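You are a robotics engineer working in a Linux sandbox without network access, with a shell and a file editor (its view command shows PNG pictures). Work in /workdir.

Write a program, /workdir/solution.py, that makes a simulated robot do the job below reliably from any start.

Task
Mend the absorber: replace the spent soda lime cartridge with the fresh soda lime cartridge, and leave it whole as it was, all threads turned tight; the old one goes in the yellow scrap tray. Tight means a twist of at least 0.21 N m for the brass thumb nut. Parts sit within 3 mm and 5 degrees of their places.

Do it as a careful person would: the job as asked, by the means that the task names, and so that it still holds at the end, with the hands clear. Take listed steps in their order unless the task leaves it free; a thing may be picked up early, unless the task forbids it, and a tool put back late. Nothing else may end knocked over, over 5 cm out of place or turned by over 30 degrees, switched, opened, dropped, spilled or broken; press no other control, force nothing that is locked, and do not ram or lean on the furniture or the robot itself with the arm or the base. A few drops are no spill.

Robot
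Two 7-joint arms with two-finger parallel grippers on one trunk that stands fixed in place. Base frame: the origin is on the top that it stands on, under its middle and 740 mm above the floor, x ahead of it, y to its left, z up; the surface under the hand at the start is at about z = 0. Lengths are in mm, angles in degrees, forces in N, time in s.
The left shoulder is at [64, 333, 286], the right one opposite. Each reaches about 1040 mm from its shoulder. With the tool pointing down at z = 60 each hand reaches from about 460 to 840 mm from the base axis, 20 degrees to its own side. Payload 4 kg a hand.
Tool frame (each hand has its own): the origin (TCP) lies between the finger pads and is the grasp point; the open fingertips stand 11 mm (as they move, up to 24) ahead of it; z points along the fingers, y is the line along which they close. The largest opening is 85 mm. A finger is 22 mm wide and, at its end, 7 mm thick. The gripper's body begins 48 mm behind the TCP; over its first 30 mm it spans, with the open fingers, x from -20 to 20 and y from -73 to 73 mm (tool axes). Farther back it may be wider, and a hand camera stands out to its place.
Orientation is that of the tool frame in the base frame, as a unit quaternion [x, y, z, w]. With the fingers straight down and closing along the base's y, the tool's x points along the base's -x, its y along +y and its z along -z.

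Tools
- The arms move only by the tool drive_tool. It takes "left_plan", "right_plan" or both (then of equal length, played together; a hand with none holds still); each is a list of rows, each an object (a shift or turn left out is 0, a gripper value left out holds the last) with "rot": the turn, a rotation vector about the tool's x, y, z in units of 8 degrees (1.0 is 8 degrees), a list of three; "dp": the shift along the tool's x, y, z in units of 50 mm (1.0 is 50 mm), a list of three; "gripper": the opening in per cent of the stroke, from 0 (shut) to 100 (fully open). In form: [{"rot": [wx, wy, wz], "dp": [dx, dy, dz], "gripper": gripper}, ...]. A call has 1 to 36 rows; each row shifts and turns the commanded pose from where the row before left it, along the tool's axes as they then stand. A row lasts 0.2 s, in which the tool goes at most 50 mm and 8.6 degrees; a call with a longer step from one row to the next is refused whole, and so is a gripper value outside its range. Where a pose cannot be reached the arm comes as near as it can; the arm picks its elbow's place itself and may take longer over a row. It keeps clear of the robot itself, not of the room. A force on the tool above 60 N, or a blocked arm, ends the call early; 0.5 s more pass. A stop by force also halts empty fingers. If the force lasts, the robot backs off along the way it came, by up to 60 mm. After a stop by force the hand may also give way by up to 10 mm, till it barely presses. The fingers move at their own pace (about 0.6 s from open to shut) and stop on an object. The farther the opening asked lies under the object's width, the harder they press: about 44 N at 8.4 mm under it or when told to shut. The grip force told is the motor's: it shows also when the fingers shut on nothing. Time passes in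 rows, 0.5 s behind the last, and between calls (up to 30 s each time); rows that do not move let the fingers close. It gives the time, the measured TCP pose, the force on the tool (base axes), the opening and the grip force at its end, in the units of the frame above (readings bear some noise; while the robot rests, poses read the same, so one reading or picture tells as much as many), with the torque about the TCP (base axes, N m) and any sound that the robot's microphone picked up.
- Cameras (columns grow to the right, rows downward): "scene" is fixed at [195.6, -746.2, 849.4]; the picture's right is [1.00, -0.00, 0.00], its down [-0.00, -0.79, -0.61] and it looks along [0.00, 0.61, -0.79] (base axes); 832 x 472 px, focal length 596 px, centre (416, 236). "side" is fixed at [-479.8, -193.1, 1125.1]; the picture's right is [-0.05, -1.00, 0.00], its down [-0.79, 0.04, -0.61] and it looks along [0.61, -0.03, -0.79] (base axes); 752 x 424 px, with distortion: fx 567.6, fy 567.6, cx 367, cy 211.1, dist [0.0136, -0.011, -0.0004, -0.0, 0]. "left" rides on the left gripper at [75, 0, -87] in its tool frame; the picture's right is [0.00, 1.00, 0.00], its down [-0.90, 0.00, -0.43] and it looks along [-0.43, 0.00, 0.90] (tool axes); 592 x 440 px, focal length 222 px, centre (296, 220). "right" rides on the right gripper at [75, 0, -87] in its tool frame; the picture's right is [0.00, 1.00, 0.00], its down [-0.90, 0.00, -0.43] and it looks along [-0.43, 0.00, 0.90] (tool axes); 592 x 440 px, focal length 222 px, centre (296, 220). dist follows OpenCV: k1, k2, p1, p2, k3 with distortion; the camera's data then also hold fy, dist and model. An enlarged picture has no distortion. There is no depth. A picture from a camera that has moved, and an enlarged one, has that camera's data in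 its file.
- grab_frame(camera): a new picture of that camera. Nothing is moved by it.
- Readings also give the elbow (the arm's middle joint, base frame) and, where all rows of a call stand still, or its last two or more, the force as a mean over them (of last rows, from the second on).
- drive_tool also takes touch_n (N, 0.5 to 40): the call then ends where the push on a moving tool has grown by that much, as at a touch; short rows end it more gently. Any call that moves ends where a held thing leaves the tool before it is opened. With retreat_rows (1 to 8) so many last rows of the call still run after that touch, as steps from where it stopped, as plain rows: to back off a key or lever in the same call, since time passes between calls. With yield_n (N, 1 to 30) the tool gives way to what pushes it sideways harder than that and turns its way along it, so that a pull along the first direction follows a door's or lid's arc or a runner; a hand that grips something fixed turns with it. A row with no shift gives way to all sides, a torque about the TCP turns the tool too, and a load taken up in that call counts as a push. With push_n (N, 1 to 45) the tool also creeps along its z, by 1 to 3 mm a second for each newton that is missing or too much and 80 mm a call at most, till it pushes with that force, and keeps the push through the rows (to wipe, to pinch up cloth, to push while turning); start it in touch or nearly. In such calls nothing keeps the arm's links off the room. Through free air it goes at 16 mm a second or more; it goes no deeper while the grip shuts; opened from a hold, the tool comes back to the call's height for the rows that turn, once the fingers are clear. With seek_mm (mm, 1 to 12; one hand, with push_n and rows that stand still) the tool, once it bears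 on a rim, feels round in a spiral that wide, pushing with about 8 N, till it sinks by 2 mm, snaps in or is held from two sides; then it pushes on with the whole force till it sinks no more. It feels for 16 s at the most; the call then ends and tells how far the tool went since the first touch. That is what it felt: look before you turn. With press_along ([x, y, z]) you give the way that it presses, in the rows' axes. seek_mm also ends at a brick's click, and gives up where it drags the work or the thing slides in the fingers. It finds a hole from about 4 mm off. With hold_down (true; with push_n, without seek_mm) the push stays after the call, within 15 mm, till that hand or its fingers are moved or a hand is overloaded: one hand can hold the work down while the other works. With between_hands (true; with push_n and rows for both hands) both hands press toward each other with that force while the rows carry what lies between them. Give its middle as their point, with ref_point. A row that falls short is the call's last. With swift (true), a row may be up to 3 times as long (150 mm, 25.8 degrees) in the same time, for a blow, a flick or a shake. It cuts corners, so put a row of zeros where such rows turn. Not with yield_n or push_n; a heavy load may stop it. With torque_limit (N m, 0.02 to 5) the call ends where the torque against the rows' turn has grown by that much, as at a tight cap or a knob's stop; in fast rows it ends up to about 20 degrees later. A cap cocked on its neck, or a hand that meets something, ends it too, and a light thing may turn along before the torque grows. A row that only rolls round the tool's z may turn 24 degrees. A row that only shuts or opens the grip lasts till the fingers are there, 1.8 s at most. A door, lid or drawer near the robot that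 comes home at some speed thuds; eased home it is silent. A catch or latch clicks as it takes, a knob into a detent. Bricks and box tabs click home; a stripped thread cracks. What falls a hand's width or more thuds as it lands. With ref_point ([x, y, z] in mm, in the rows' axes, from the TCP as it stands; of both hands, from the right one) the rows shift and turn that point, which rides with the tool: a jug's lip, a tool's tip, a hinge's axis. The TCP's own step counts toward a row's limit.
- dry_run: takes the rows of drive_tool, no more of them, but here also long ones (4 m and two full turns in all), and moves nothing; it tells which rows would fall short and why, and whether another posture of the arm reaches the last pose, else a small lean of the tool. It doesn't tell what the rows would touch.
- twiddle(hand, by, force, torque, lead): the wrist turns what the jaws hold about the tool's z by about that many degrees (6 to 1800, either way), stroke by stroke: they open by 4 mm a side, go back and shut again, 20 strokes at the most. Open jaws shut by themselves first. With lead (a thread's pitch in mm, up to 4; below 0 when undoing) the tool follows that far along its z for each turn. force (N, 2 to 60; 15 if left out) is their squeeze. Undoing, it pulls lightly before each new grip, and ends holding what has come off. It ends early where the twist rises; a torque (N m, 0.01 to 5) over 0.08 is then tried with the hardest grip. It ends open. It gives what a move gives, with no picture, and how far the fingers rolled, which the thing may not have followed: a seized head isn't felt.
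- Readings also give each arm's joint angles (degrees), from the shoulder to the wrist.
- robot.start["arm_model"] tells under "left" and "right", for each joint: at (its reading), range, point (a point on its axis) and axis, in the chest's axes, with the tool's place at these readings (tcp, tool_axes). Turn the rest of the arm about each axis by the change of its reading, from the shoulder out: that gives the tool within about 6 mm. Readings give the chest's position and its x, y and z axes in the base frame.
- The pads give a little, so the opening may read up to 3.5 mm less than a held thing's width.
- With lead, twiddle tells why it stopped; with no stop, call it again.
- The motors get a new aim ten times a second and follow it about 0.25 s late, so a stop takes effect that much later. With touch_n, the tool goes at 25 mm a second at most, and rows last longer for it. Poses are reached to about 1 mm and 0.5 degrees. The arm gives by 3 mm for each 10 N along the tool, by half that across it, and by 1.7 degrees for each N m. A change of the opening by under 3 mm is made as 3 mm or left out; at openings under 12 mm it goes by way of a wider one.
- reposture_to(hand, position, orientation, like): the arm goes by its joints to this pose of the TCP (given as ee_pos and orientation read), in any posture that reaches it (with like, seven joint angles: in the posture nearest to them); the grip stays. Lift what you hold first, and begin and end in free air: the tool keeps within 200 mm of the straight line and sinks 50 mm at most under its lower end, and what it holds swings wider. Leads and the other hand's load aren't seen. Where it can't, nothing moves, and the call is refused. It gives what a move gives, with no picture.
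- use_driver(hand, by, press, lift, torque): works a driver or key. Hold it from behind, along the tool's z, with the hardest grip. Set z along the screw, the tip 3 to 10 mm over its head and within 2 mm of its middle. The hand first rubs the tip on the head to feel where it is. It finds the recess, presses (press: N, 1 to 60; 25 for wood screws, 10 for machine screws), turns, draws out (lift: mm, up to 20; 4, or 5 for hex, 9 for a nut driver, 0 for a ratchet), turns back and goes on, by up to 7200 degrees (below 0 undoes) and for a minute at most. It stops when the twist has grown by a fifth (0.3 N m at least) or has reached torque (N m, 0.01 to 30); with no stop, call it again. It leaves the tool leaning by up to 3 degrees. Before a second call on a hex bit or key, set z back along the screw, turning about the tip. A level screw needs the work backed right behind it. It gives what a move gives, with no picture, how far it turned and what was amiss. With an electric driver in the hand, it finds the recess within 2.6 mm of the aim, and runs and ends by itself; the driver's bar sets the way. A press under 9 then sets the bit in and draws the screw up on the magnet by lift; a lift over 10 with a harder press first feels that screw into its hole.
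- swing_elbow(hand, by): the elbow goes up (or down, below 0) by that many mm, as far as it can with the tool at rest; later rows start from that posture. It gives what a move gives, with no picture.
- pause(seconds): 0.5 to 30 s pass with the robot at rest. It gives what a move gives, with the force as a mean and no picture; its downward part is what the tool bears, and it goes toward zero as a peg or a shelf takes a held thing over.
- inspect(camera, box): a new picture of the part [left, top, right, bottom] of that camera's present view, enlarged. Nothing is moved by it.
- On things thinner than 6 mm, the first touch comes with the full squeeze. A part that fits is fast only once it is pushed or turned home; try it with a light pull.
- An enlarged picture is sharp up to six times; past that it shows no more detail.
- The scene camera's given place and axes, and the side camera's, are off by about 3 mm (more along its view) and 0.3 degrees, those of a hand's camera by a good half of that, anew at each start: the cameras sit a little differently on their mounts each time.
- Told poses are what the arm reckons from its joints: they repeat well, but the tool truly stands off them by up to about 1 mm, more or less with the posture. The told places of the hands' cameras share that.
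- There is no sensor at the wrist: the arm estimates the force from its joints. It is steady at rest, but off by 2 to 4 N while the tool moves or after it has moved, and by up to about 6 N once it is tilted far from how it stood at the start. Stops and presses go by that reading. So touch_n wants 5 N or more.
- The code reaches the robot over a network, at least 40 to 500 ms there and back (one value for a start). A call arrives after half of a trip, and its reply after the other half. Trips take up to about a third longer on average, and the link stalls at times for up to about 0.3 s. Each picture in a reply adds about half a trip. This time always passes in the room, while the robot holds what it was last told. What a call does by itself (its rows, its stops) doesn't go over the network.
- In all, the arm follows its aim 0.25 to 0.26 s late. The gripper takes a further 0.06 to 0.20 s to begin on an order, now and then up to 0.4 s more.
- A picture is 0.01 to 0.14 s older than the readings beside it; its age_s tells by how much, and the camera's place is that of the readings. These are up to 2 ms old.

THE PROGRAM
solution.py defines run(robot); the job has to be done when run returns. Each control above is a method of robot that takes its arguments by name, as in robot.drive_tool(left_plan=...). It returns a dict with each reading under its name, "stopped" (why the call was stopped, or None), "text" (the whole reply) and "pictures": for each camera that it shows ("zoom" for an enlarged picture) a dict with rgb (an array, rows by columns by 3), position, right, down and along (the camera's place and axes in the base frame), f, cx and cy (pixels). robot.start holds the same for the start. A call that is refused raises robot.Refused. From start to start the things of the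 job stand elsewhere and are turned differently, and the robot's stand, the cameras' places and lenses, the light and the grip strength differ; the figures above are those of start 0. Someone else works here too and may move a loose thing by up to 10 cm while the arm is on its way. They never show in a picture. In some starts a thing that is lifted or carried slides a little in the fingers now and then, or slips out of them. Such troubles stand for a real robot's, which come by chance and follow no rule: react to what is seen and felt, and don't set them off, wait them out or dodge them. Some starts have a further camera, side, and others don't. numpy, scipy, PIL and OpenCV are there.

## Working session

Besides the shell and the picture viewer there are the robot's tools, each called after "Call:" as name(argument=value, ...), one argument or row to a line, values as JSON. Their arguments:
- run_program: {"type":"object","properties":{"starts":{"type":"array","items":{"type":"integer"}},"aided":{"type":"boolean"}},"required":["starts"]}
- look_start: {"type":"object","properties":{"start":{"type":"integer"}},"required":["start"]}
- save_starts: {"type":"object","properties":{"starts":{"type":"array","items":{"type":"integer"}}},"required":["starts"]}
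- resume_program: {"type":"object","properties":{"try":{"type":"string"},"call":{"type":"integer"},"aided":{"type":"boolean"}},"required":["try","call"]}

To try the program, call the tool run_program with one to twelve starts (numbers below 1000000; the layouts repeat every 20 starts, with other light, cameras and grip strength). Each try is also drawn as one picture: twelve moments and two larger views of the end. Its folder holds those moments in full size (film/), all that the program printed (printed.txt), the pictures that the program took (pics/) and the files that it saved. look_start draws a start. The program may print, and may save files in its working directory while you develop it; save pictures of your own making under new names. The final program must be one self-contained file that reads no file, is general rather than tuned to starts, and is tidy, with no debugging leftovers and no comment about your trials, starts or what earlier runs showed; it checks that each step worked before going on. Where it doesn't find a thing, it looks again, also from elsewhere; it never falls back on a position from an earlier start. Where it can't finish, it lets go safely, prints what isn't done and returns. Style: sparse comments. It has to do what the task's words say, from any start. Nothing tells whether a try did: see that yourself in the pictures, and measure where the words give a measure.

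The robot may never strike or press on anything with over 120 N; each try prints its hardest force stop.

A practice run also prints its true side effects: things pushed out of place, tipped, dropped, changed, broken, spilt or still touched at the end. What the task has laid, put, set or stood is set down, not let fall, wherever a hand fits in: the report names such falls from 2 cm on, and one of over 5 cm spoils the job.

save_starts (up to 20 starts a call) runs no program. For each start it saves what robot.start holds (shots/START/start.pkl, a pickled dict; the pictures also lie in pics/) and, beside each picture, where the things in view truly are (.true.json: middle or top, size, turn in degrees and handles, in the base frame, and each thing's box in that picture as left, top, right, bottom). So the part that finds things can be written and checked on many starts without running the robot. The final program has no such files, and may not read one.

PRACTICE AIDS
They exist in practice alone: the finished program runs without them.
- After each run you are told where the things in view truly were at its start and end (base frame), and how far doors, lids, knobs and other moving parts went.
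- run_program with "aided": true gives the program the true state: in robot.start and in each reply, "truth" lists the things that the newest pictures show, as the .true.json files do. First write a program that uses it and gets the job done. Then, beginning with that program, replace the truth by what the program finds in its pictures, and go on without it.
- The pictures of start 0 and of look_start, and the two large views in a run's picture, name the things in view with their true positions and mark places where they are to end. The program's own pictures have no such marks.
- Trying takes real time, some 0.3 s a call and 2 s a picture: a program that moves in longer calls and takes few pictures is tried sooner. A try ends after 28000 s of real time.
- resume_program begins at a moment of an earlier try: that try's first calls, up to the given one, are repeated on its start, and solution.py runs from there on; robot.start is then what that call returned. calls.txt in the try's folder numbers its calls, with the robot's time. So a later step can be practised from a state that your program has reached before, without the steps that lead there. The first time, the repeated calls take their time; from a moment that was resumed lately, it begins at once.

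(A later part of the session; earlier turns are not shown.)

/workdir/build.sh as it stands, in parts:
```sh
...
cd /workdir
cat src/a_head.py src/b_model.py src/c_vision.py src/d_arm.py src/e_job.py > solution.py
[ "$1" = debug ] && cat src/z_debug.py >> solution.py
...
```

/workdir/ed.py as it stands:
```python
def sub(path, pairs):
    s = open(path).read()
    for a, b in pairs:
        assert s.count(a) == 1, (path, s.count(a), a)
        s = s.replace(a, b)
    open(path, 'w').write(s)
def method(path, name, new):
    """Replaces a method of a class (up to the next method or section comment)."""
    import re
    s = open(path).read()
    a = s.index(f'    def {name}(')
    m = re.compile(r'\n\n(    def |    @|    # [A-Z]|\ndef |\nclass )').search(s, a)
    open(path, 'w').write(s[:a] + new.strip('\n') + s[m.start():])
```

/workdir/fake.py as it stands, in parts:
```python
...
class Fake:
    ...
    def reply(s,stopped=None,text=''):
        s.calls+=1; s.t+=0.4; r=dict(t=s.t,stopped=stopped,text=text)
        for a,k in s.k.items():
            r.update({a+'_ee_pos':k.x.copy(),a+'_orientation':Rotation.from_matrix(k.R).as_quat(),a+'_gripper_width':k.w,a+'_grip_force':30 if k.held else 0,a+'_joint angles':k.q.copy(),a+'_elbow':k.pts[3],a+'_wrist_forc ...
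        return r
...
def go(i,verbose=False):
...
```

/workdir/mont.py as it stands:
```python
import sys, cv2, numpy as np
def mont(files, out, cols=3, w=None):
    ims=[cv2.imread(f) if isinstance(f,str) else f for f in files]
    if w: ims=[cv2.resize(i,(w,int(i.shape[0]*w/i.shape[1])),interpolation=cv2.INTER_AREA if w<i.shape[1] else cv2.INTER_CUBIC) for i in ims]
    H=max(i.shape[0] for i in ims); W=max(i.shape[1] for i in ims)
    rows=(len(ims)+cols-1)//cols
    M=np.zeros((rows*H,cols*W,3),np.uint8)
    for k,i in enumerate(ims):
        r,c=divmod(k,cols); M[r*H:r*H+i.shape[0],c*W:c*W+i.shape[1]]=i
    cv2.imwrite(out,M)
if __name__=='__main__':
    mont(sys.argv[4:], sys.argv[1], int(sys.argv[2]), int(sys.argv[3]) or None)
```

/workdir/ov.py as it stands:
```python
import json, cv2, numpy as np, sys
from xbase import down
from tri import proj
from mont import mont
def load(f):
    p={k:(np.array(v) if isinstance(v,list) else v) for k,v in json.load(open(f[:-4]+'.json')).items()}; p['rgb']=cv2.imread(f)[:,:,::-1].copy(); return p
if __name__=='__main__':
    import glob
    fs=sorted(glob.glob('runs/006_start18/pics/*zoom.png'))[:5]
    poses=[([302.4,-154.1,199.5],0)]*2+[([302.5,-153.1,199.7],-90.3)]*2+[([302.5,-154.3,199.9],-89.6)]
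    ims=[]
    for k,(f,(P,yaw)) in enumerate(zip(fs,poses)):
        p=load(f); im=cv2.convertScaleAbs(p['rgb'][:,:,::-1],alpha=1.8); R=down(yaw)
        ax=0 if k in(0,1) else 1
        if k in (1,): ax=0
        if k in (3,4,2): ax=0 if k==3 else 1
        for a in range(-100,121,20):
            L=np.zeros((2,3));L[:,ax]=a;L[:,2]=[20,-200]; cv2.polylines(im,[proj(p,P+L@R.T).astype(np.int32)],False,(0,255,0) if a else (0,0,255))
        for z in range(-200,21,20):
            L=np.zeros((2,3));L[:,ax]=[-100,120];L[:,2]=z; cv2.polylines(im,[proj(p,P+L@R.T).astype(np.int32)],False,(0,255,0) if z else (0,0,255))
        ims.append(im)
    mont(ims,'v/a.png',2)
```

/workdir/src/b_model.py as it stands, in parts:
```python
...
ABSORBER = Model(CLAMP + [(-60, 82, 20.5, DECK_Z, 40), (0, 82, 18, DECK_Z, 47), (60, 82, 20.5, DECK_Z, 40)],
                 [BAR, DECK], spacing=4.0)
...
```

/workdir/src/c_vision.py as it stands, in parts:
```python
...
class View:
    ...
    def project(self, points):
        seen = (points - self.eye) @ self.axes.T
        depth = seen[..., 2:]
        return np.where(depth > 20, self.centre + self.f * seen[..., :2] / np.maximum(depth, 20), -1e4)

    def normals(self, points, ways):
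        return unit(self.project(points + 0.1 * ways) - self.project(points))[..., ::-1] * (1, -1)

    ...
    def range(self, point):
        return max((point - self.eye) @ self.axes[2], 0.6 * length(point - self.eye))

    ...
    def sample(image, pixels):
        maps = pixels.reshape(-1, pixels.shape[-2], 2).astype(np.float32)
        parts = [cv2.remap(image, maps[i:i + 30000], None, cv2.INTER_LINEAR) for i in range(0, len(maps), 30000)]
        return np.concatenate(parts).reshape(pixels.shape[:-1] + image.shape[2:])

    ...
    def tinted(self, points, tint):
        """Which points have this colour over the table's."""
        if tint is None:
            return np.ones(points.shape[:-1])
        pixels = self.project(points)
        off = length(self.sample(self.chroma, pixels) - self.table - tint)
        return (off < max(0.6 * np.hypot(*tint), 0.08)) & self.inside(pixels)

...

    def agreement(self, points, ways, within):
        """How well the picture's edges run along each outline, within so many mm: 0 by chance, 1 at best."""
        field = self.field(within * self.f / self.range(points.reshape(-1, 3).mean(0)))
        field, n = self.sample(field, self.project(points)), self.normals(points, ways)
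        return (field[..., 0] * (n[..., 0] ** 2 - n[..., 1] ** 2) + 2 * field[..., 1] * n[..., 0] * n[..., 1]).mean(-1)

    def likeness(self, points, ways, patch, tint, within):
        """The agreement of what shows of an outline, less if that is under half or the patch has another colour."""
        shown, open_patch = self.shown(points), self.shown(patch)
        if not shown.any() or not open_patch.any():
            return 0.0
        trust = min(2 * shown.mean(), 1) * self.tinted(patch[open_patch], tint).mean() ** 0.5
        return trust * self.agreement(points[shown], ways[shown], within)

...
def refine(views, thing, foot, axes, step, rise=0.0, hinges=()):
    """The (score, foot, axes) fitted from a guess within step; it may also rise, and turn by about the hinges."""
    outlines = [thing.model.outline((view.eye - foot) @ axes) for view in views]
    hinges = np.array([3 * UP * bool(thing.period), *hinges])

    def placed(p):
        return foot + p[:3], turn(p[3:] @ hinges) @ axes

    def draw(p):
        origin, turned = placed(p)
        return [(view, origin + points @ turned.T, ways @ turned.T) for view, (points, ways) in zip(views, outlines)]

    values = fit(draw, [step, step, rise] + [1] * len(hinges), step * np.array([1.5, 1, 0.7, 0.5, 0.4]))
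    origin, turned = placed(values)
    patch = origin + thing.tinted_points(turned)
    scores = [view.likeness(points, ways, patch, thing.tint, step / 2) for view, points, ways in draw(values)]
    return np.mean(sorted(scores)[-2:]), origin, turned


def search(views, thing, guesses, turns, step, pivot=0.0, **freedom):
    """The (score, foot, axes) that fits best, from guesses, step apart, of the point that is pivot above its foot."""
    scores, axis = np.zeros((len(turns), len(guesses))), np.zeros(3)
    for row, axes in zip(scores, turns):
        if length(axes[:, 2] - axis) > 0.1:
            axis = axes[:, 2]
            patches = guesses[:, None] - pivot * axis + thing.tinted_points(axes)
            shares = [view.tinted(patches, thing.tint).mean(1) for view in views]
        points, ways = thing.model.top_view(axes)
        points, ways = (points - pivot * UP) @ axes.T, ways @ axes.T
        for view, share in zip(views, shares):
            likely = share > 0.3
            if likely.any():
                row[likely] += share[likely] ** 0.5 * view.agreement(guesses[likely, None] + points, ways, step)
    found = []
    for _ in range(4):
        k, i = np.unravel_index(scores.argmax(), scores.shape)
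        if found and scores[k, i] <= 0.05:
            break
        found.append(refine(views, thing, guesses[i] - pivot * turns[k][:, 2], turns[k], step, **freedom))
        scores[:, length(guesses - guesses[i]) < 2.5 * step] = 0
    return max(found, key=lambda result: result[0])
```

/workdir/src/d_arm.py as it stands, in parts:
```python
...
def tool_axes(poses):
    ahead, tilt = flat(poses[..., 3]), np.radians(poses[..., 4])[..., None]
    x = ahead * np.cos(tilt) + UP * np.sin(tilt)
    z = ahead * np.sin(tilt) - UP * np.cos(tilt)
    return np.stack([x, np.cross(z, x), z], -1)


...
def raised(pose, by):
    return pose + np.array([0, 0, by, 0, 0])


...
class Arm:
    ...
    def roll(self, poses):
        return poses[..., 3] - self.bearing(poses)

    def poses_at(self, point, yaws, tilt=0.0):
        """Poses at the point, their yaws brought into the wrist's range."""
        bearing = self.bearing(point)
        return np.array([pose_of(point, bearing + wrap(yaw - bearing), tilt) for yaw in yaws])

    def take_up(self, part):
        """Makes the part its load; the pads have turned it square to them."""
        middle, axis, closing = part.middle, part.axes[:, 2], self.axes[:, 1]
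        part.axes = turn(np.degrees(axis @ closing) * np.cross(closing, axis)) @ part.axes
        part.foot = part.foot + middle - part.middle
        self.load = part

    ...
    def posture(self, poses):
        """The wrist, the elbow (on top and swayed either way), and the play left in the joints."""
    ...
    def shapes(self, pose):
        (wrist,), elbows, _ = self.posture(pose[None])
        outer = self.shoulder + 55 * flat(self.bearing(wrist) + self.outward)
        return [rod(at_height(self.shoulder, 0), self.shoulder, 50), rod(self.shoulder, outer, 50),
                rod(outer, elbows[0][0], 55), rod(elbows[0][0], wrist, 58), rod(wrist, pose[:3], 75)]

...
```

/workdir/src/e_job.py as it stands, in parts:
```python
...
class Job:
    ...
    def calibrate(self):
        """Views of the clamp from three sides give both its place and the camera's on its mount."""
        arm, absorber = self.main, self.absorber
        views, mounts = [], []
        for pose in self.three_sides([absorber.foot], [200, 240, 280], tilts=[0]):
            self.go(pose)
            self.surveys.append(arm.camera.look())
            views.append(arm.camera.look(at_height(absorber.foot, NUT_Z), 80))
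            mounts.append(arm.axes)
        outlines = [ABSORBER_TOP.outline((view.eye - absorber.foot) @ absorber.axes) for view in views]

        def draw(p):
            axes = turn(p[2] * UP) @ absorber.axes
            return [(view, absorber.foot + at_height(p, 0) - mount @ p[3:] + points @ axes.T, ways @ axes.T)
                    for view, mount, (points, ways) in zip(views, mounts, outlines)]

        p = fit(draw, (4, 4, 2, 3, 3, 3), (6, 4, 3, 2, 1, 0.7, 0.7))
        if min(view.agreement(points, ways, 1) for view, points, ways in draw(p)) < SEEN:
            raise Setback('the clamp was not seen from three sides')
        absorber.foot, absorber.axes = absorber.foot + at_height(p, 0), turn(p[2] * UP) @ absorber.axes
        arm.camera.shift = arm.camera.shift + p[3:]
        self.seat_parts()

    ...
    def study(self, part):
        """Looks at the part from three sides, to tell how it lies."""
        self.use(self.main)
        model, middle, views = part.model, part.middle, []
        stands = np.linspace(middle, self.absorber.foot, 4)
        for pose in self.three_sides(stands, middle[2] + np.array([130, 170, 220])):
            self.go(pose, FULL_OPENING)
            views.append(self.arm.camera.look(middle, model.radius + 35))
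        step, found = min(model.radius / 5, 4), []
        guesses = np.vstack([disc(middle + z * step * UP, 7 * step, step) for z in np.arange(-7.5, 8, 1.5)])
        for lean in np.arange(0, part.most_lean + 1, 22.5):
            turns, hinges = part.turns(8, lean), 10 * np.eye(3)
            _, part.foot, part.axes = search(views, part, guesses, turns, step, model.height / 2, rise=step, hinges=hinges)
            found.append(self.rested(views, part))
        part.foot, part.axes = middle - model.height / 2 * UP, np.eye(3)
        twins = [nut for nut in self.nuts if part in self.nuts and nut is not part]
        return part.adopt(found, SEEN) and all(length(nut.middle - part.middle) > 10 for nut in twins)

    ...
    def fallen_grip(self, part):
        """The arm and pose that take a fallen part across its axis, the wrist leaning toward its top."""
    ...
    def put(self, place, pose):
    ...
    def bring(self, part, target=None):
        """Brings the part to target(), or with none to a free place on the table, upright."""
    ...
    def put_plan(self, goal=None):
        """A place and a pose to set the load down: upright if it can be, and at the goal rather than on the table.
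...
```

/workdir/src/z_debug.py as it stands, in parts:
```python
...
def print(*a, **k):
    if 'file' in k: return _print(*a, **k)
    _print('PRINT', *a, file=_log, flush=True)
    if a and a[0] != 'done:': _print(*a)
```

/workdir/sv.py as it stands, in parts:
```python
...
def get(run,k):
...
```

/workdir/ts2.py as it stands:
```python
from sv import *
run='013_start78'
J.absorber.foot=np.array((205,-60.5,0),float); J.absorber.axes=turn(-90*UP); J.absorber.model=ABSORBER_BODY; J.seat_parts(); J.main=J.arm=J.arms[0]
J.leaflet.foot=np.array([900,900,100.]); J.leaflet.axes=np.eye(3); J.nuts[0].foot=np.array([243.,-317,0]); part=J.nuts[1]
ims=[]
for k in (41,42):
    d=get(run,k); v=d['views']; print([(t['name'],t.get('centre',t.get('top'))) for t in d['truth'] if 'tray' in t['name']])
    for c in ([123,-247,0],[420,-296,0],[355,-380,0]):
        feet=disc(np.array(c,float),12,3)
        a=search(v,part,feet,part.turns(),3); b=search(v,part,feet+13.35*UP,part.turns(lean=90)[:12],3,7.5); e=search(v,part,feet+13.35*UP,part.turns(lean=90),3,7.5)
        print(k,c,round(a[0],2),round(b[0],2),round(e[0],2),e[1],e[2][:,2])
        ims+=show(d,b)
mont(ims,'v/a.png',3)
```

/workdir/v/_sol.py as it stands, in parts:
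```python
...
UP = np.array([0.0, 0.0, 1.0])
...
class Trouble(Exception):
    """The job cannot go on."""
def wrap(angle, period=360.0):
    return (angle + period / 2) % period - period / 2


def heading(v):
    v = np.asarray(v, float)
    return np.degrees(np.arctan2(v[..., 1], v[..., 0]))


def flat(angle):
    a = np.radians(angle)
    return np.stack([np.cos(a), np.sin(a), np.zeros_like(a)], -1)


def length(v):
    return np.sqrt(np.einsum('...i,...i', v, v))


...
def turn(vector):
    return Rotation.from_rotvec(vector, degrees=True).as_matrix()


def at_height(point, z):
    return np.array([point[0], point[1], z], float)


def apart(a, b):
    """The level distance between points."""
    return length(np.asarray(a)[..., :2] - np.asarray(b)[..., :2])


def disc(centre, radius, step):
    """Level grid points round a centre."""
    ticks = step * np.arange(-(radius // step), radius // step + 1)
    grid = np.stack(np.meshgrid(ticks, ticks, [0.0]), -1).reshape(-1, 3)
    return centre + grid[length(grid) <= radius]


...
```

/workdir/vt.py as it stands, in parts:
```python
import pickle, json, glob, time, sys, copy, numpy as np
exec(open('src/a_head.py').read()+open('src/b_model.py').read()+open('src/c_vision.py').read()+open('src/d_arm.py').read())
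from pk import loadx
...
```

View /workdir/v/a.png

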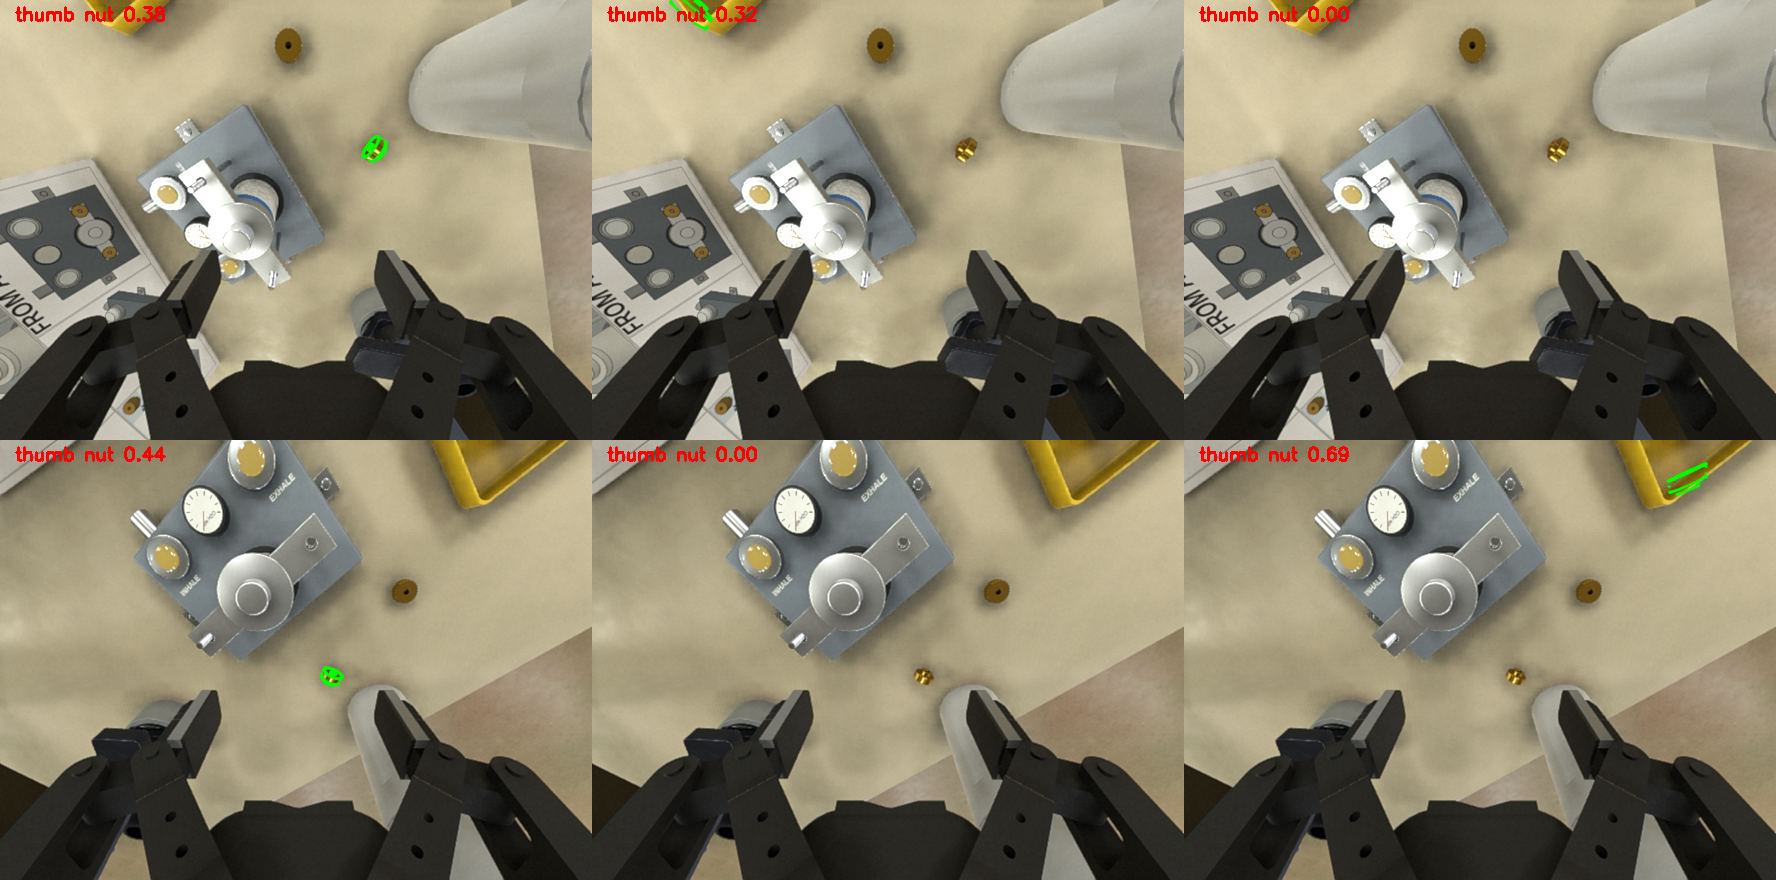

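```bash
cd /workdir && python3 - <<'EOF'
from ed import *
method('src/c_vision.py','agreement','''
    def agreement(self, points, ways, within):
        """How well the picture's edges run along each outline, within so many mm: 0 by chance, 1 at best.

        An outline's rarer directions weigh more, so that one long straight edge does not pass for it.
        """
        field = self.field(within * self.f / self.range(points.reshape(-1, 3).mean(0)))
        x, y = np.moveaxis(self.normals(points, ways), -1, 0)
        doubled = np.stack([x * x - y * y, 2 * x * y], -1)
        mean = doubled.mean(-2, keepdims=True)
        weights = (doubled - 0.9 * mean) / (1 - 0.9 * (mean ** 2).sum(-1, keepdims=True))
        return (self.sample(field, self.project(points)) * weights).sum(-1).mean(-1)
''')
sub('src/e_job.py',[('''for z in np.arange(-7.5, 8, 1.5)])
''','''for z in np.arange(-7.5, 8, 1.5)])
        guesses = guesses[guesses[:, 2] > 0]
''')])
EOF
python3 ts2.py; python3 ts.py
cat > reg.py <<'EOF'
from sv import *
import collections
res=collections.defaultdict(list)
for run in sys.argv[1:]:
    for f in sorted(glob.glob(f'runs/{run}/s0*.pkl')):
        k=int(f[-7:-4]); d=get(run,k); th=d['thing']; kw=dict(d['f'])
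        if 'hinge' in kw: kw['hinges']=[3*kw.pop('hinge')]
        if th.name=='absorber': th.model=ABSORBER
        feet=d['feet']
        if feet is None:
            feet=disc(d['r'][1]*(1,1,0)+(0,0,d['r'][1][2]),150 if th.name!='leaflet' else 200,d['step'])
        r=search(d['views'],th,np.float64(feet),d['turns'],d['step'],**kw); o=d['r']
        dy=abs(wrap(heading(r[2][:,0])-heading(o[2][:,0]),th.period or 1e-9))
        res[th.name].append((o[0],r[0],length(r[1]-o[1]),dy))
        if o[0]>0.3 and (abs(r[0]-o[0])>0.12 or length(r[1]-o[1])>1.5 or dy>1): print(run,k,th.name,round(o[0],2),round(r[0],2),r[1]-o[1],round(dy,1),list(kw))
for n,v in res.items():
    v=np.array(v); v=v[v[:,0]>0.45]; print(n,len(v),'old',np.percentile(v[:,0],[0,10,50]),'new',np.percentile(v[:,1],[0,10,50]))
EOF
(python3 reg.py 013_start47 013_start53 013_start55 013_start61 013_start70 > v/r1.txt &); python3 reg.py 013_start74 013_start76 013_start77 013_start83 012_start20 ; sleep 20; cat v/r1.txt
```

```text
[('yellow scrap tray', [415.0, -369.0, 4.0]), ('scrap tray', [415.0, -369.0, 15.0])]
41 [123, -247, 0] 0.31 0.27 0.26 [ 123.03 -237.4    13.35] [ 0. -1.  0.]
41 [420, -296, 0] 0.34 0.31 0.28 [ 418.06 -295.9    13.35] [-0.97 -0.26  0.  ]
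41 [355, -380, 0] 0.0 0.0 0.0 [ 355.   -384.5    13.35] [ 0. -1.  0.]
[('yellow scrap tray', [415.0, -369.0, 4.0]), ('scrap tray', [415.0, -369.0, 15.0])]
42 [123, -247, 0] 0.54 0.48 0.48 [ 111.85 -243.17   13.35] [ 0.97 -0.26  0.  ]
42 [420, -296, 0] 0.0 0.0 0.0 [ 420.   -300.5    13.35] [ 0. -1.  0.]
42 [355, -380, 0] 0.16 0.28 0.28 [ 357.01 -391.     13.35] [0.87 0.5  0.  ]
spot True [ 124.43 -247.47    7.5 ] 0 1.9
spot True [ 123.79 -245.78    7.5 ] 0 2.0
   0.36 [ 121.16 -248.15    1.5 ] [-0.32  0.21  0.92]
   0.41 [ 117.05 -251.99   -2.16] [0.09 0.35 0.93]
   0.38 [ 118.09 -245.15   12.01] [ 0.7  -0.37  0.61]
   0.34 [ 118.19 -246.34   13.32] [0.13 0.92 0.38]
   0.9 [ 122.65 -246.66   13.41] [-0.95  0.31  0.02]
   0.32 [ 121.33 -243.52   15.66] [-0.93 -0.19 -0.31]
   0.3 [ 122.55 -240.15   21.77] [-0.87 -0.01 -0.5 ]
   0.35 [ 123.01 -246.83   18.69] [ 0.01 -0.31 -0.95]
   0.32 [ 120.14 -243.83   18.74] [-0.35  0.12 -0.93]
study True [ 122.65 -246.66   13.41] 89.05887039957639 6.5
[([123.0, -247.0, 14.0], 90), ([243.0, -317.0, 8.0], 0)]
013_start74 2 leaflet 0.74 0.4 [ 8.28 -0.66  0.  ] 3.7 []
013_start74 3 scrap tray 0.75 0.73 [-6.51 -1.02  0.  ] 0.2 []
013_start76 2 leaflet 0.55 0.43 [ 7.29 -1.33  0.  ] 4.5 []
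013_start76 4 fresh cartridge 0.77 0.77 [-0.03 -1.66  0.  ] 0.0 []
013_start76 24 scrap tray 0.71 0.86 [ 0.85 -2.97  0.  ] 2.5 ['rise']
013_start77 3 scrap tray 0.64 0.57 [-7.82 -5.03  0.  ] 5.7 []
013_start77 12 thumb nut 0.83 0.84 [ 1.17 -0.35  1.23] 0.0 ['rise', 'hinges']
013_start83 2 leaflet 0.65 0.5 [ 2.47 -7.45  0.  ] 5.4 []
013_start83 38 clamp lid 0.71 0.71 [ 0.62 -0.57  1.57] 0.0 ['rise', 'hinges']
013_start83 49 thumb nut 0.49 0.49 [ 0.92  0.88 -0.96] 0.0 ['rise', 'hinges']
012_start20 2 leaflet 0.66 0.52 [ 0.05 11.7   0.  ] 2.7 []
012_start20 3 scrap tray 0.83 0.88 [ 0.48 -2.02  0.  ] 0.1 []
012_start20 52 thumb nut 0.59 0.85 [-2.67 -3.09  0.  ] 0.0 []
absorber 5 old [0.83 0.83 0.84] new [0.83 0.83 0.84]
leaflet 4 old [0.55 0.58 0.66] new [0.4  0.41 0.47]
scrap tray 10 old [0.64 0.65 0.76] new [0.57 0.62 0.8 ]
fresh cartridge 28 old [0.62 0.69 0.77] new [0.62 0.69 0.77]
thumb nut 165 old [0.49 0.69 0.81] new [0.49 0.7  0.81]
clamp lid 40 old [0.51 0.57 0.71] new [0.5  0.55 0.7 ]
seal ring 46 old [0.8  0.83 0.91] new [0.81 0.83 0.91]
spent cartridge 20 old [0.82 0.85 0.92] new [0.82 0.85 0.92]
013_start47 8 thumb nut 0.8 0.8 [-1.13 -0.67 -1.24] 0.0 ['rise', 'hinges']
013_start53 2 leaflet 0.62 0.63 [ 6.24 -5.13  0.  ] 0.0 []
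013_start53 3 scrap tray 0.65 0.81 [14.97 -3.07  0.  ] 2.9 []
013_start55 2 leaflet 0.63 0.55 [ 5.84 -6.05  0.  ] 0.2 []
013_start55 15 clamp lid 0.54 0.51 [ 1.   -1.73  2.17] 0.0 ['rise']
013_start61 51 thumb nut 0.82 0.82 [ 0.   -1.38  1.33] 0.0 ['rise', 'hinges']
013_start70 2 leaflet 0.62 0.69 [-3.24 -2.87  0.  ] 2.0 []
absorber 5 old [0.82 0.82 0.83] new [0.81 0.82 0.83]
leaflet 5 old [0.61 0.61 0.62] new [0.55 0.55 0.63]
scrap tray 10 old [0.65 0.76 0.85] new [0.78 0.78 0.85]
fresh cartridge 26 old [0.63 0.7  0.75] new [0.63 0.69 0.75]
thumb nut 161 old [0.49 0.69 0.82] new [0.49 0.7  0.82]
clamp lid 40 old [0.49 0.58 0.73] new [0.47 0.54 0.73]
seal ring 40 old [0.8  0.83 0.9 ] new [0.8  0.84 0.9 ]
spent cartridge 29 old [0.84 0.87 0.93] new [0.84 0.87 0.93]
```

```bash
cd /workdir && cat > reg2.py <<'EOF'
from sv import *
for run in sys.argv[1:]:
    out=[]
    for f in sorted(glob.glob(f'runs/{run}/s0*.pkl')):
        k=int(f[-7:-4]); d=pickle.load(open(f,'rb'))
        if d['name'] not in ('leaflet','scrap tray'): continue
        d=get(run,k); th=d['thing']; feet=d['feet']; C=get(run,1)['r'][1]
        if feet is None: feet=disc(C,520,5) if th.name!='leaflet' else disc(d['r'][1]+(4,4,0),200,9)
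        r=search(d['views'],th,np.float64(feet),d['turns'],d['step'],**d['f']); o=d['r']
        T=[t for g in glob.glob(f"shots/{int(run.split('start')[1])%20}/pics/*.true.json") for t in json.load(open(g))['things']]
        ts=[t for t in d['truth']+T if t['name']==th.name and 'centre' in t and (th.name!='leaflet' or t['yaw']<0)]
        if ts: t=ts[0]; out.append(f"{th.name[:4]} old {o[0]:.2f} {apart(o[1],t['centre']):.0f}mm {wrap(heading(o[2][:,0])-t['yaw'],180):.0f} new {r[0]:.2f} {apart(r[1],t['centre']):.0f}mm {wrap(heading(r[2][:,0])-t['yaw'],180):.0f}")
    print(run[4:],' | '.join(out),flush=True)
EOF
(python3 reg2.py $(cd runs; ls -d 013_*) > v/r1.txt &); python3 reg2.py $(cd runs; ls -d 012_*) ; sleep 10; cat v/r1.txt
```

```text
start11 leaf old 0.65 19mm -0 new 0.54 24mm -2 | scra old 0.82 4mm -0 new 0.74 27mm 0 | scra old 0.79 2mm 2 new 0.79 2mm 2
start20 leaf old 0.66 17mm -0 new 0.52 10mm 3 | scra old 0.83 2mm 2 new 0.85 1mm 3 | scra old 0.87 2mm -2 new 0.87 2mm -2
start42 leaf old 0.50 13mm 2 new 0.63 18mm -0 | scra old 0.88 2mm 0 new 0.88 2mm 0 | scra old 0.88 3mm 0 new 0.88 1mm 0
start43 leaf old 0.62 17mm 0 new 0.48 20mm 6 | scra old 0.91 2mm -0 new 0.79 3mm -1 | scra old 0.85 1mm 0 new 0.85 1mm 0
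start44 leaf old 0.63 17mm -0 new 0.60 17mm -0 | scra old 0.83 3mm -2 new 0.86 5mm -0 | scra old 0.91 1mm 0 new 0.90 1mm 0
start46 leaf old 0.71 18mm 0 new 0.56 13mm 3 | scra old 0.85 1mm -2 new 0.85 5mm 2 | scra old 0.79 1mm -1 new 0.80 1mm -1
start47 leaf old 0.74 21mm -0 new 0.72 21mm -0 | scra old 0.84 5mm 1 new 0.83 4mm -0 | scra old 0.86 1mm -0 new 0.87 1mm -0
start48 leaf old 0.72 16mm 0 new 0.72 16mm 0 | scra old 0.57 7mm -4 new 0.67 6mm -1 | scra old 0.88 3mm -1 new 0.88 3mm -1
start52 leaf old 0.74 19mm -0 new 0.76 19mm -0 | scra old 0.84 4mm -1 new 0.70 5mm -1 | scra old 0.77 2mm -0 new 0.75 2mm -0
start53 leaf old 0.62 17mm -0 new 0.63 17mm -0 | scra old 0.56 8mm -0 new 0.67 14mm 1
start55 leaf old 0.64 17mm 0 new 0.48 18mm 0 | scra old 0.91 5mm -1 new 0.89 5mm -1 | scra old 0.83 3mm -0 new 0.81 3mm -0
start59 leaf old 0.57 19mm -0 new 0.47 20mm -0 | scra old 0.76 12mm 1 new 0.77 3mm 1 | scra old 0.88 3mm 0 new 0.87 3mm 0
start47 leaf old 0.75 21mm 0 new 0.74 21mm 0 | scra old 0.83 4mm 1 new 0.83 3mm -0 | scra old 0.78 4mm -0 new 0.78 4mm -0
start53 leaf old 0.62 17mm -0 new 0.63 17mm -0 | scra old 0.65 14mm 1 new 0.65 14mm 1 | scra old 0.90 1mm 0 new 0.88 1mm 0
start55 leaf old 0.63 17mm 0 new 0.55 16mm -0 | scra old 0.92 5mm -1 new 0.92 5mm -0 | scra old 0.87 2mm -0 new 0.86 2mm -0
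start61 leaf old 0.61 18mm -1 new 0.57 18mm -1 | scra old 0.90 1mm -0 new 0.89 1mm -1 | scra old 0.90 3mm -0 new 0.89 3mm -0
start65 leaf old 0.72 17mm -0 new 0.70 17mm -0 | scra old 0.78 3mm 0 new 0.80 2mm 0
start69 leaf old 0.61 19mm 0 new 0.50 16mm 4 | scra old 0.73 4mm -2 new 0.75 4mm 5 | scra old 0.69 1mm -2 new 0.69 1mm -2
start70 leaf old 0.62 14mm 2 new 0.69 18mm 0 | scra old 0.77 5mm 1 new 0.78 5mm 1 | scra old 0.79 5mm 0 new 0.78 5mm 0
start74 leaf old 0.74 18mm -0 new 0.40 14mm 3 | scra old 0.75 3mm 0 new 0.70 7mm -0 | scra old 0.76 5mm 0 new 0.73 5mm 0
start76 leaf old 0.55 17mm -0 new 0.43 11mm 4 | scra old 0.75 10mm -1 new 0.76 8mm -4 | scra old 0.71 3mm -3 new 0.86 0mm -0
start77 leaf old 0.23 88mm -10 new 0.54 18mm 0 | scra old 0.64 5mm -3 new 0.60 6mm -0 | scra old 0.65 6mm -1 new 0.63 6mm -1
start78 leaf old 0.68 20mm -0 new 0.67 20mm -0 | scra old 0.71 6mm 1 new 0.65 5mm 0 | scra old 0.92 1mm 0 new 0.92 1mm 0
start83 leaf old 0.65 16mm 0 new 0.50 19mm 6 | scra old 0.86 3mm -0 new 0.72 6mm -0 | scra old 0.81 0mm -1 new 0.81 0mm -1
```

```bash
cd /workdir && python3 - <<'EOF'
from ed import *
V='src/c_vision.py'
sub(V,[
('def agreement(self, points, ways, within):','def agreement(self, points, ways, within, balanced=False):'),
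("An outline's rarer directions weigh more, so that one long straight edge does not pass for it.","Balanced, its rarer directions weigh more, so that no straight edge passes for a round thing on its side."),
('''        doubled = np.stack([x * x - y * y, 2 * x * y], -1)
        mean = doubled.mean(-2, keepdims=True)
        weights = (doubled - 0.9 * mean) / (1 - 0.9 * (mean ** 2).sum(-1, keepdims=True))
''','''        weights = np.stack([x * x - y * y, 2 * x * y], -1)
        if balanced:
            mean = weights.mean(-2, keepdims=True)
            weights = (weights - 0.9 * mean) / (1 - 0.9 * (mean ** 2).sum(-1, keepdims=True))
'''),
('def likeness(self, points, ways, patch, tint, within):','def likeness(self, thing, points, ways, patch, within):'),
('self.tinted(patch[open_patch], tint)','self.tinted(patch[open_patch], thing.tint)'),
('self.agreement(points[shown], ways[shown], within)','self.agreement(points[shown], ways[shown], within, not thing.period)'),
('view.likeness(points, ways, patch, thing.tint, step / 2)','view.likeness(thing, points, ways, patch, step / 2)'),
('''                row[likely] += share[likely] ** 0.5 * view.agreement(guesses[likely, None] + points, ways, step)
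''','''                outlines = guesses[likely, None] + points
                row[likely] += share[likely] ** 0.5 * view.agreement(outlines, ways, step, not thing.period)
'''),
])
EOF
cat > tip.py <<'EOF'
"""Kinematic check: parts fallen at random places; how many relays right them?"""
from fake import *
import fake, collections
tot=collections.Counter()
def setpose(arm,pose):
    r=arm.link.reading; r[arm.side+'_ee_pos']=pose[:3].copy(); r[arm.side+'_orientation']=Rotation.from_matrix(tool_axes(pose)).as_quat()
    q=np.array(r[arm.side+'_joint angles'],float); q[6]=arm.roll(pose)*arm.roll_sign; r[arm.side+'_joint angles']=q
def analyse(i,n=2):
    rng=np.random.default_rng(i); bring=Job.bring; out=[]
    def b(self,part,target=None):
        if target and part is not self.lid and part is not self.ring:
            foot,axes,reading,arm0=part.foot.copy(),part.axes.copy(),dict(self.link.reading),self.arm
            for lean in [90]*n+[180]*(part in self.nuts):
                while True:
                    p=self.absorber.foot+rng.uniform(90,230)*flat(self.absorber.yaw-90+rng.uniform(-100,100))
                    part.axes=turn(lean*flat(rng.uniform(0,360))); part.foot=p; part.foot=part.foot+p-part.base
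                    if min(s(part.rims).min() for s in self.shapes(self.main,[part])+self.main.shapes(self.main.rest)[:1])>8: break
                log=[]; t0=time.process_time()
                try:
                    while part.fallen:
                        if len(log)>4: raise Trouble('loop')
                        arm,pose=self.fallen_grip(part)
                        if arm is not self.arm: setpose(self.arm,self.arm.rest); self.arm=arm
                        setpose(arm,pose); arm.take_up(part); setpose(arm,raised(pose,25)); part.foot=part.foot+25*UP; self.link.reading[arm.side+'_gripper_width']=part.width
                        try: place,put=self.put_plan()
                        finally: arm.load=None
                        part.axes=tool_axes(put)@arm.axes.T@part.axes; setpose(arm,raised(put,40)); l=part.lean
                        log.append(f'{arm.side[0]}{pose[4]:.0f}>{put[4]:.0f}={l:.0f}')
                        h=heading(part.axes[:,2]); part.axes=turn(90*round(l/90)*flat(h+90)); part.foot=part.foot+place.foot-part.base
                    tot[part.name[:3],lean,len(log)]+=1
                except Trouble as e:
                    names=['trunk','mast','head','base','o','u','f','h']+[t.name[:7] for t in [self.absorber,self.leaflet]+self.loose if t is not part]
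                    g=[s(part.rims).min() for s in self.shapes(self.main,[part])]; j=int(np.argmin(g))
                    tot[part.name[:3],lean,'fail']+=1; log.append(f'FAIL {str(e)[-14:]} {names[j]}{g[j]:.0f}')
                if len(log)>1+(lean==180) or 'FAIL' in log[-1]: out.append(f'{part.name[:3]}{lean} {p[:2]} '+' '.join(log)+f' cpu{time.process_time()-t0:.0f}')
                self.link.reading=dict(reading); self.arm=arm0
            part.foot,part.axes=foot,axes
        return bring(self,part,target)
    Job.bring=b
    import io,contextlib
    try:
        with contextlib.redirect_stdout(io.StringIO()): fake.go(i)
    finally: Job.bring=bring
    for o in out: print(i,o,flush=True)
for i in map(int,sys.argv[1:]): analyse(i)
print(sorted(tot.items(),key=str))
EOF
(timeout 550 python3 tip.py 0 1 2 3 4 > v/r1.txt 2>&1 &); sleep 2; timeout 550 python3 tip.py 11 12 13 14 15; while pgrep -f tip.py >/dev/null; do sleep 1; done; cat v/r1.txt
```

```text
11 spe90 [195. 259.] r0>0=90 r-12>-12=90 r-12>-12=90 r-12>-12=90 r-12>-12=90 FAIL loop fresh c24 cpu5
11 fre90 [173. 249.] r-12>-12=90 r-24>46=20 cpu4
11 thu90 [270. 337.] r24>24=90 r-34>46=10 cpu3
11 thu180 [160. 367.] r-34>46=100 r24>24=90 r0>0=90 r-24>46=20 cpu6
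11 thu90 [317. 360.] r24>24=90 r-34>46=10 cpu3
11 thu90 [184. 290.] r-12>-12=90 r-24>46=20 cpu3
11 thu180 [229. 365.] r-34>46=100 r12>12=90 r-12>-12=90 r-24>46=20 cpu5
12 spe90 [172.  49.] l-12>-12=90 l-24>46=20 cpu2
12 fre90 [  -8. -111.] FAIL h cartridge up trunk24 cpu5
12 fre90 [  -3. -130.] FAIL h cartridge up clamp l37 cpu0
12 thu90 [  42. -204.] l-12>-12=90 l-34>46=10 cpu3
12 thu90 [114. -96.] l0>0=90 r-34>46=10 cpu3
12 thu180 [  27. -202.] l46>-34=100 l-12>-12=90 l-34>46=10 cpu4
12 thu90 [173.  28.] l-12>-12=90 l-34>46=10 cpu3
12 thu90 [  53. -122.] l12>12=90 r-24>46=20 cpu3
12 thu180 [ 134. -226.] l-12>-12=180 l-34>46=100 l-24>46=20 cpu4
13 spe90 [ -56. -233.] l24>24=90 l-12>-12=90 l-34>46=10 cpu15
13 spe90 [ -19. -255.] FAIL t cartridge up base22 cpu0
13 fre90 [ 121. -442.] r-34>-34=90 l12>12=90 l12>12=90 l12>12=90 l12>12=90 FAIL loop seal ri37 cpu5
13 fre90 [   6. -172.] l12>12=90 l12>12=90 l12>12=90 l12>12=90 l12>12=90 FAIL loop absorbe19 cpu5
13 thu90 [  61. -242.] FAIL e thumb nut up base25 cpu0
13 thu90 [  81. -252.] FAIL e thumb nut up base16 cpu0
13 thu90 [ -33. -299.] FAIL e thumb nut up base38 cpu5
13 thu90 [  35. -177.] l12>12=90 l24>24=90 l24>24=90 l24>24=90 l24>24=90 FAIL loop absorbe48 cpu5
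14 spe90 [ -25. -144.] l24>24=90 l-12>-12=90 l-12>-12=90 l-12>-12=90 l-12>-12=90 FAIL loop absorbe28 cpu14
14 fre90 [ -53. -102.] FAIL h cartridge up trunk26 cpu0
14 fre90 [ 193. -302.] FAIL h cartridge up scrap t19 cpu0
14 thu90 [ 140. -208.] l-12>-12=90 l-12>-12=90 l-12>-12=90 l-12>-12=90 l-12>-12=90 FAIL loop absorbe47 cpu7
14 thu90 [ 323. -192.] l-12>-12=90 l-12>-12=90 l-12>-12=90 l-12>-12=90 l-12>-12=90 FAIL loop absorbe47 cpu5
14 thu90 [  72. -242.] l-12>-12=90 l-12>-12=90 l-12>-12=90 l-12>-12=90 l-12>-12=90 FAIL loop absorbe47 cpu5
14 thu90 [  37. -187.] FAIL e thumb nut up base85 cpu0
14 thu180 [  51. -100.] l-24>46=110 l-12>-12=90 r-34>46=10 cpu4
15 spe90 [ -13. -129.] FAIL t cartridge up clamp l39 cpu0
15 fre90 [   2. -218.] r-34>-34=90 l0>0=90 l12>12=90 l12>12=90 l12>12=90 FAIL loop clamp l12 cpu6
15 fre90 [ -14. -180.] l24>24=90 l0>0=90 l12>12=90 l12>12=90 l12>12=90 FAIL loop clamp l12 cpu6
15 thu90 [ -38. -142.] l24>24=90 l-24>46=20 cpu11
15 thu90 [ 54. -76.] FAIL e thumb nut up absorbe21 cpu0
15 thu180 [ 161. -182.] l0>0=180 l46>-34=100 r-34>46=10 cpu4
15 thu90 [  65. -137.] l12>12=90 l12>12=90 l12>12=90 l12>12=90 l12>12=90 FAIL loop absorbe51 cpu5
15 thu180 [ 54. -77.] FAIL e thumb nut up absorbe17 cpu0
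[(('fre', 90, 'fail'), 8), (('fre', 90, 1), 1), (('fre', 90, 2), 1), (('spe', 90, 'fail'), 4), (('spe', 90, 1), 4), (('spe', 90, 2), 1), (('spe', 90, 3), 1), (('thu', 180, 'fail'), 1), (('thu', 180, 2), 3), (('thu', 180, 3), 4), (('thu', 180, 4), 2), (('thu', 90, 'fail'), 10), (('thu', 90, 1), 2), (('thu', 90, 2), 8)]
0 spe90 [  28. -186.] FAIL t cartridge up thumb n33 cpu0
0 spe90 [ 176. -414.] r-34>-34=90 l-12>-12=90 l-12>-12=90 l-12>-12=90 l-12>-12=90 FAIL loop absorbe25 cpu5
0 fre90 [  38. -227.] l-12>-12=90 l-24>46=20 cpu2
0 fre90 [  -5. -153.] l24>24=90 l24>24=90 l-24>46=20 cpu4
0 thu180 [   8. -158.] l46>-34=100 l0>0=90 r-34>34=22 cpu4
0 thu90 [  66. -150.] l-12>-12=90 l-12>-12=90 l-12>-12=90 l-12>-12=90 l-12>-12=90 FAIL loop absorbe35 cpu5
0 thu90 [  36. -203.] l12>12=90 l12>12=90 l12>12=90 l12>12=90 l12>12=90 FAIL loop absorbe39 cpu5
0 thu180 [ 173. -288.] l-12>-12=180 l46>-34=100 l12>12=90 l-12>-12=90 l-24>46=20 cpu7
1 spe90 [ -49. -112.] FAIL t cartridge up trunk36 cpu0
1 spe90 [ -12. -176.] FAIL t cartridge up clamp l36 cpu0
1 fre90 [ -15. -189.] FAIL h cartridge up clamp l47 cpu5
1 fre90 [  40. -215.] FAIL h cartridge up clamp l13 cpu0
1 thu90 [  45. -235.] FAIL e thumb nut up base32 cpu0
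1 thu180 [ -31. -179.] l-34>46=100 l0>0=90 l12>12=90 l12>12=90 l12>12=90 FAIL loop thumb n53 cpu7
1 thu90 [  65. -129.] l12>12=90 l12>12=90 l12>12=90 l12>12=90 l12>12=90 FAIL loop absorbe57 cpu5
1 thu90 [ -19. -164.] FAIL e thumb nut up trunk106 cpu0
1 thu180 [ 153. -259.] l-34>46=100 l0>0=90 l12>12=90 l12>12=90 l12>12=90 FAIL loop absorbe57 cpu6
2 spe90 [ 166. -215.] l-12>-12=90 l-12>-12=90 l-12>-12=90 l-12>-12=90 l-12>-12=90 FAIL loop absorbe15 cpu6
2 fre90 [ 109. -232.] l0>0=90 l0>0=90 l0>0=90 l0>0=90 l0>0=90 FAIL loop thumb n40 cpu6
2 fre90 [  57. -179.] l12>12=90 l0>0=90 l0>0=90 l0>0=90 l0>0=90 FAIL loop thumb n66 cpu6
2 thu90 [ 126. -191.] l24>24=90 l24>24=90 l24>24=90 l24>24=90 l24>24=90 FAIL loop thumb n46 cpu6
2 thu180 [ 161. -162.] l-12>-12=180 l-12>-12=180 r-34>46=100 l-34>46=10 cpu5
2 thu90 [  86. -182.] l12>12=90 l-12>-12=90 r-34>46=10 cpu4
2 thu90 [  74. -230.] FAIL e thumb nut up base39 cpu0
2 thu180 [  80. -216.] l-24>46=110 l-12>-12=90 l-24>46=20 cpu4
3 spe90 [ -88. -125.] l34>34=90 l12>12=90 l12>12=90 l12>12=90 l12>12=90 FAIL loop scrap t13 cpu14
3 spe90 [ -51. -130.] FAIL t cartridge up fresh c23 cpu0
3 fre90 [-78. -66.] FAIL h cartridge up trunk13 cpu0
3 thu90 [ 144. -250.] l0>0=90 r-34>46=10 cpu2
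3 thu90 [ -55. -202.] FAIL e thumb nut up base110 cpu0
3 thu180 [ 126. -228.] l-24>46=110 l-12>-12=90 l12>12=90 l12>12=90 l12>12=90 FAIL loop scrap t43 cpu6
3 thu90 [ -76. -118.] FAIL e thumb nut up trunk73 cpu0
3 thu90 [  80. -253.] FAIL e thumb nut up base16 cpu0
3 thu180 [ 145. -233.] l-12>-12=180 l-24>46=110 l0>0=90 l0>0=90 l0>0=90 FAIL loop scrap t55 cpu6
4 spe90 [ 180. -275.] l12>12=90 l24>24=90 l24>24=90 l24>24=90 l24>24=90 FAIL loop thumb n30 cpu5
4 fre90 [   8. -196.] l12>12=90 l0>0=90 l0>0=90 l0>0=90 l0>0=90 FAIL loop base43 cpu8
4 fre90 [   2. -119.] l-12>-12=90 l-12>-12=90 l-12>-12=90 l-12>-12=90 l-12>-12=90 FAIL loop absorbe24 cpu6
4 thu90 [ 322. -229.] FAIL e thumb nut up scrap t12 cpu0
4 thu90 [  63. -134.] l0>0=90 l-24>46=20 cpu2
4 thu180 [ 111. -160.] l-34>46=100 l0>0=90 l-24>46=20 cpu4
4 thu180 [ 85. -13.] FAIL e thumb nut up trunk21 cpu0
[(('fre', 90, 'fail'), 7), (('fre', 90, 1), 1), (('fre', 90, 2), 1), (('fre', 90, 3), 1), (('spe', 90, 'fail'), 8), (('spe', 90, 1), 2), (('thu', 180, 'fail'), 5), (('thu', 180, 3), 3), (('thu', 180, 4), 1), (('thu', 180, 5), 1), (('thu', 90, 'fail'), 11), (('thu', 90, 1), 6), (('thu', 90, 2), 2), (('thu', 90, 3), 1)]
```

```bash
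cd /workdir && cat > t1.py <<'EOF'
from sv import *
arm=J.arms[0]
print('wrist leans toward (0=outward):',list(range(0,181,15)))
for r in range(300,800,50):
    p=at_height(arm.shoulder+r*flat(-70),28); row=[]
    for d in range(0,181,15):
        s=''
        for tilt,c in ((46,'A'),(34,'B'),(-34,'b'),(-24,'c')):
            yaw=-70+d+(180 if tilt>0 else 0)
            poses=arm.poses_at(p,[yaw],tilt)
            ok=min(arm.posture(raised(poses,z))[2][0] for z in (0,60))>0
            s+=c if ok else '.'
        row.append(s)
    print(r,' '.join(row))
EOF
python3 t1.py
```

```text
wrist leans toward (0=outward): [0, 15, 30, 45, 60, 75, 90, 105, 120, 135, 150, 165, 180]
300 ..bc ..bc ..bc ..bc ..bc ..bc ..bc ..bc .... .... .... .... ....
350 ..bc ..bc ..bc ..bc ..bc ..bc ..bc ..bc .... .... .... .... ....
400 ..bc ..bc ..bc ..bc ..bc .Bbc .Bbc ..bc ...c .... .... .... ....
450 ..bc ..bc ..bc ..bc .Bbc ABbc ABbc .Bbc ...c .... .... .... ....
500 ..bc ..bc ..bc ..bc ABbc ABbc ABbc ABbc .Bbc ...c .... .... ....
550 ...c ...c ...c .Bbc ABbc ABbc ABbc ABbc .Bbc ...c .... .... ....
600 .... .... .... ...c .Bbc ABbc ABbc ABbc .Bbc ...c .... .... ....
650 .... .... .... .... .... ...c ABbc ABbc ABbc .Bbc ...c .... ....
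700 .... .... .... .... .... .... .... ABbc ABbc .Bbc .Bbc ...c ....
750 .... .... .... .... .... .... .... .... ABbc .Bbc .Bbc .... ....
```

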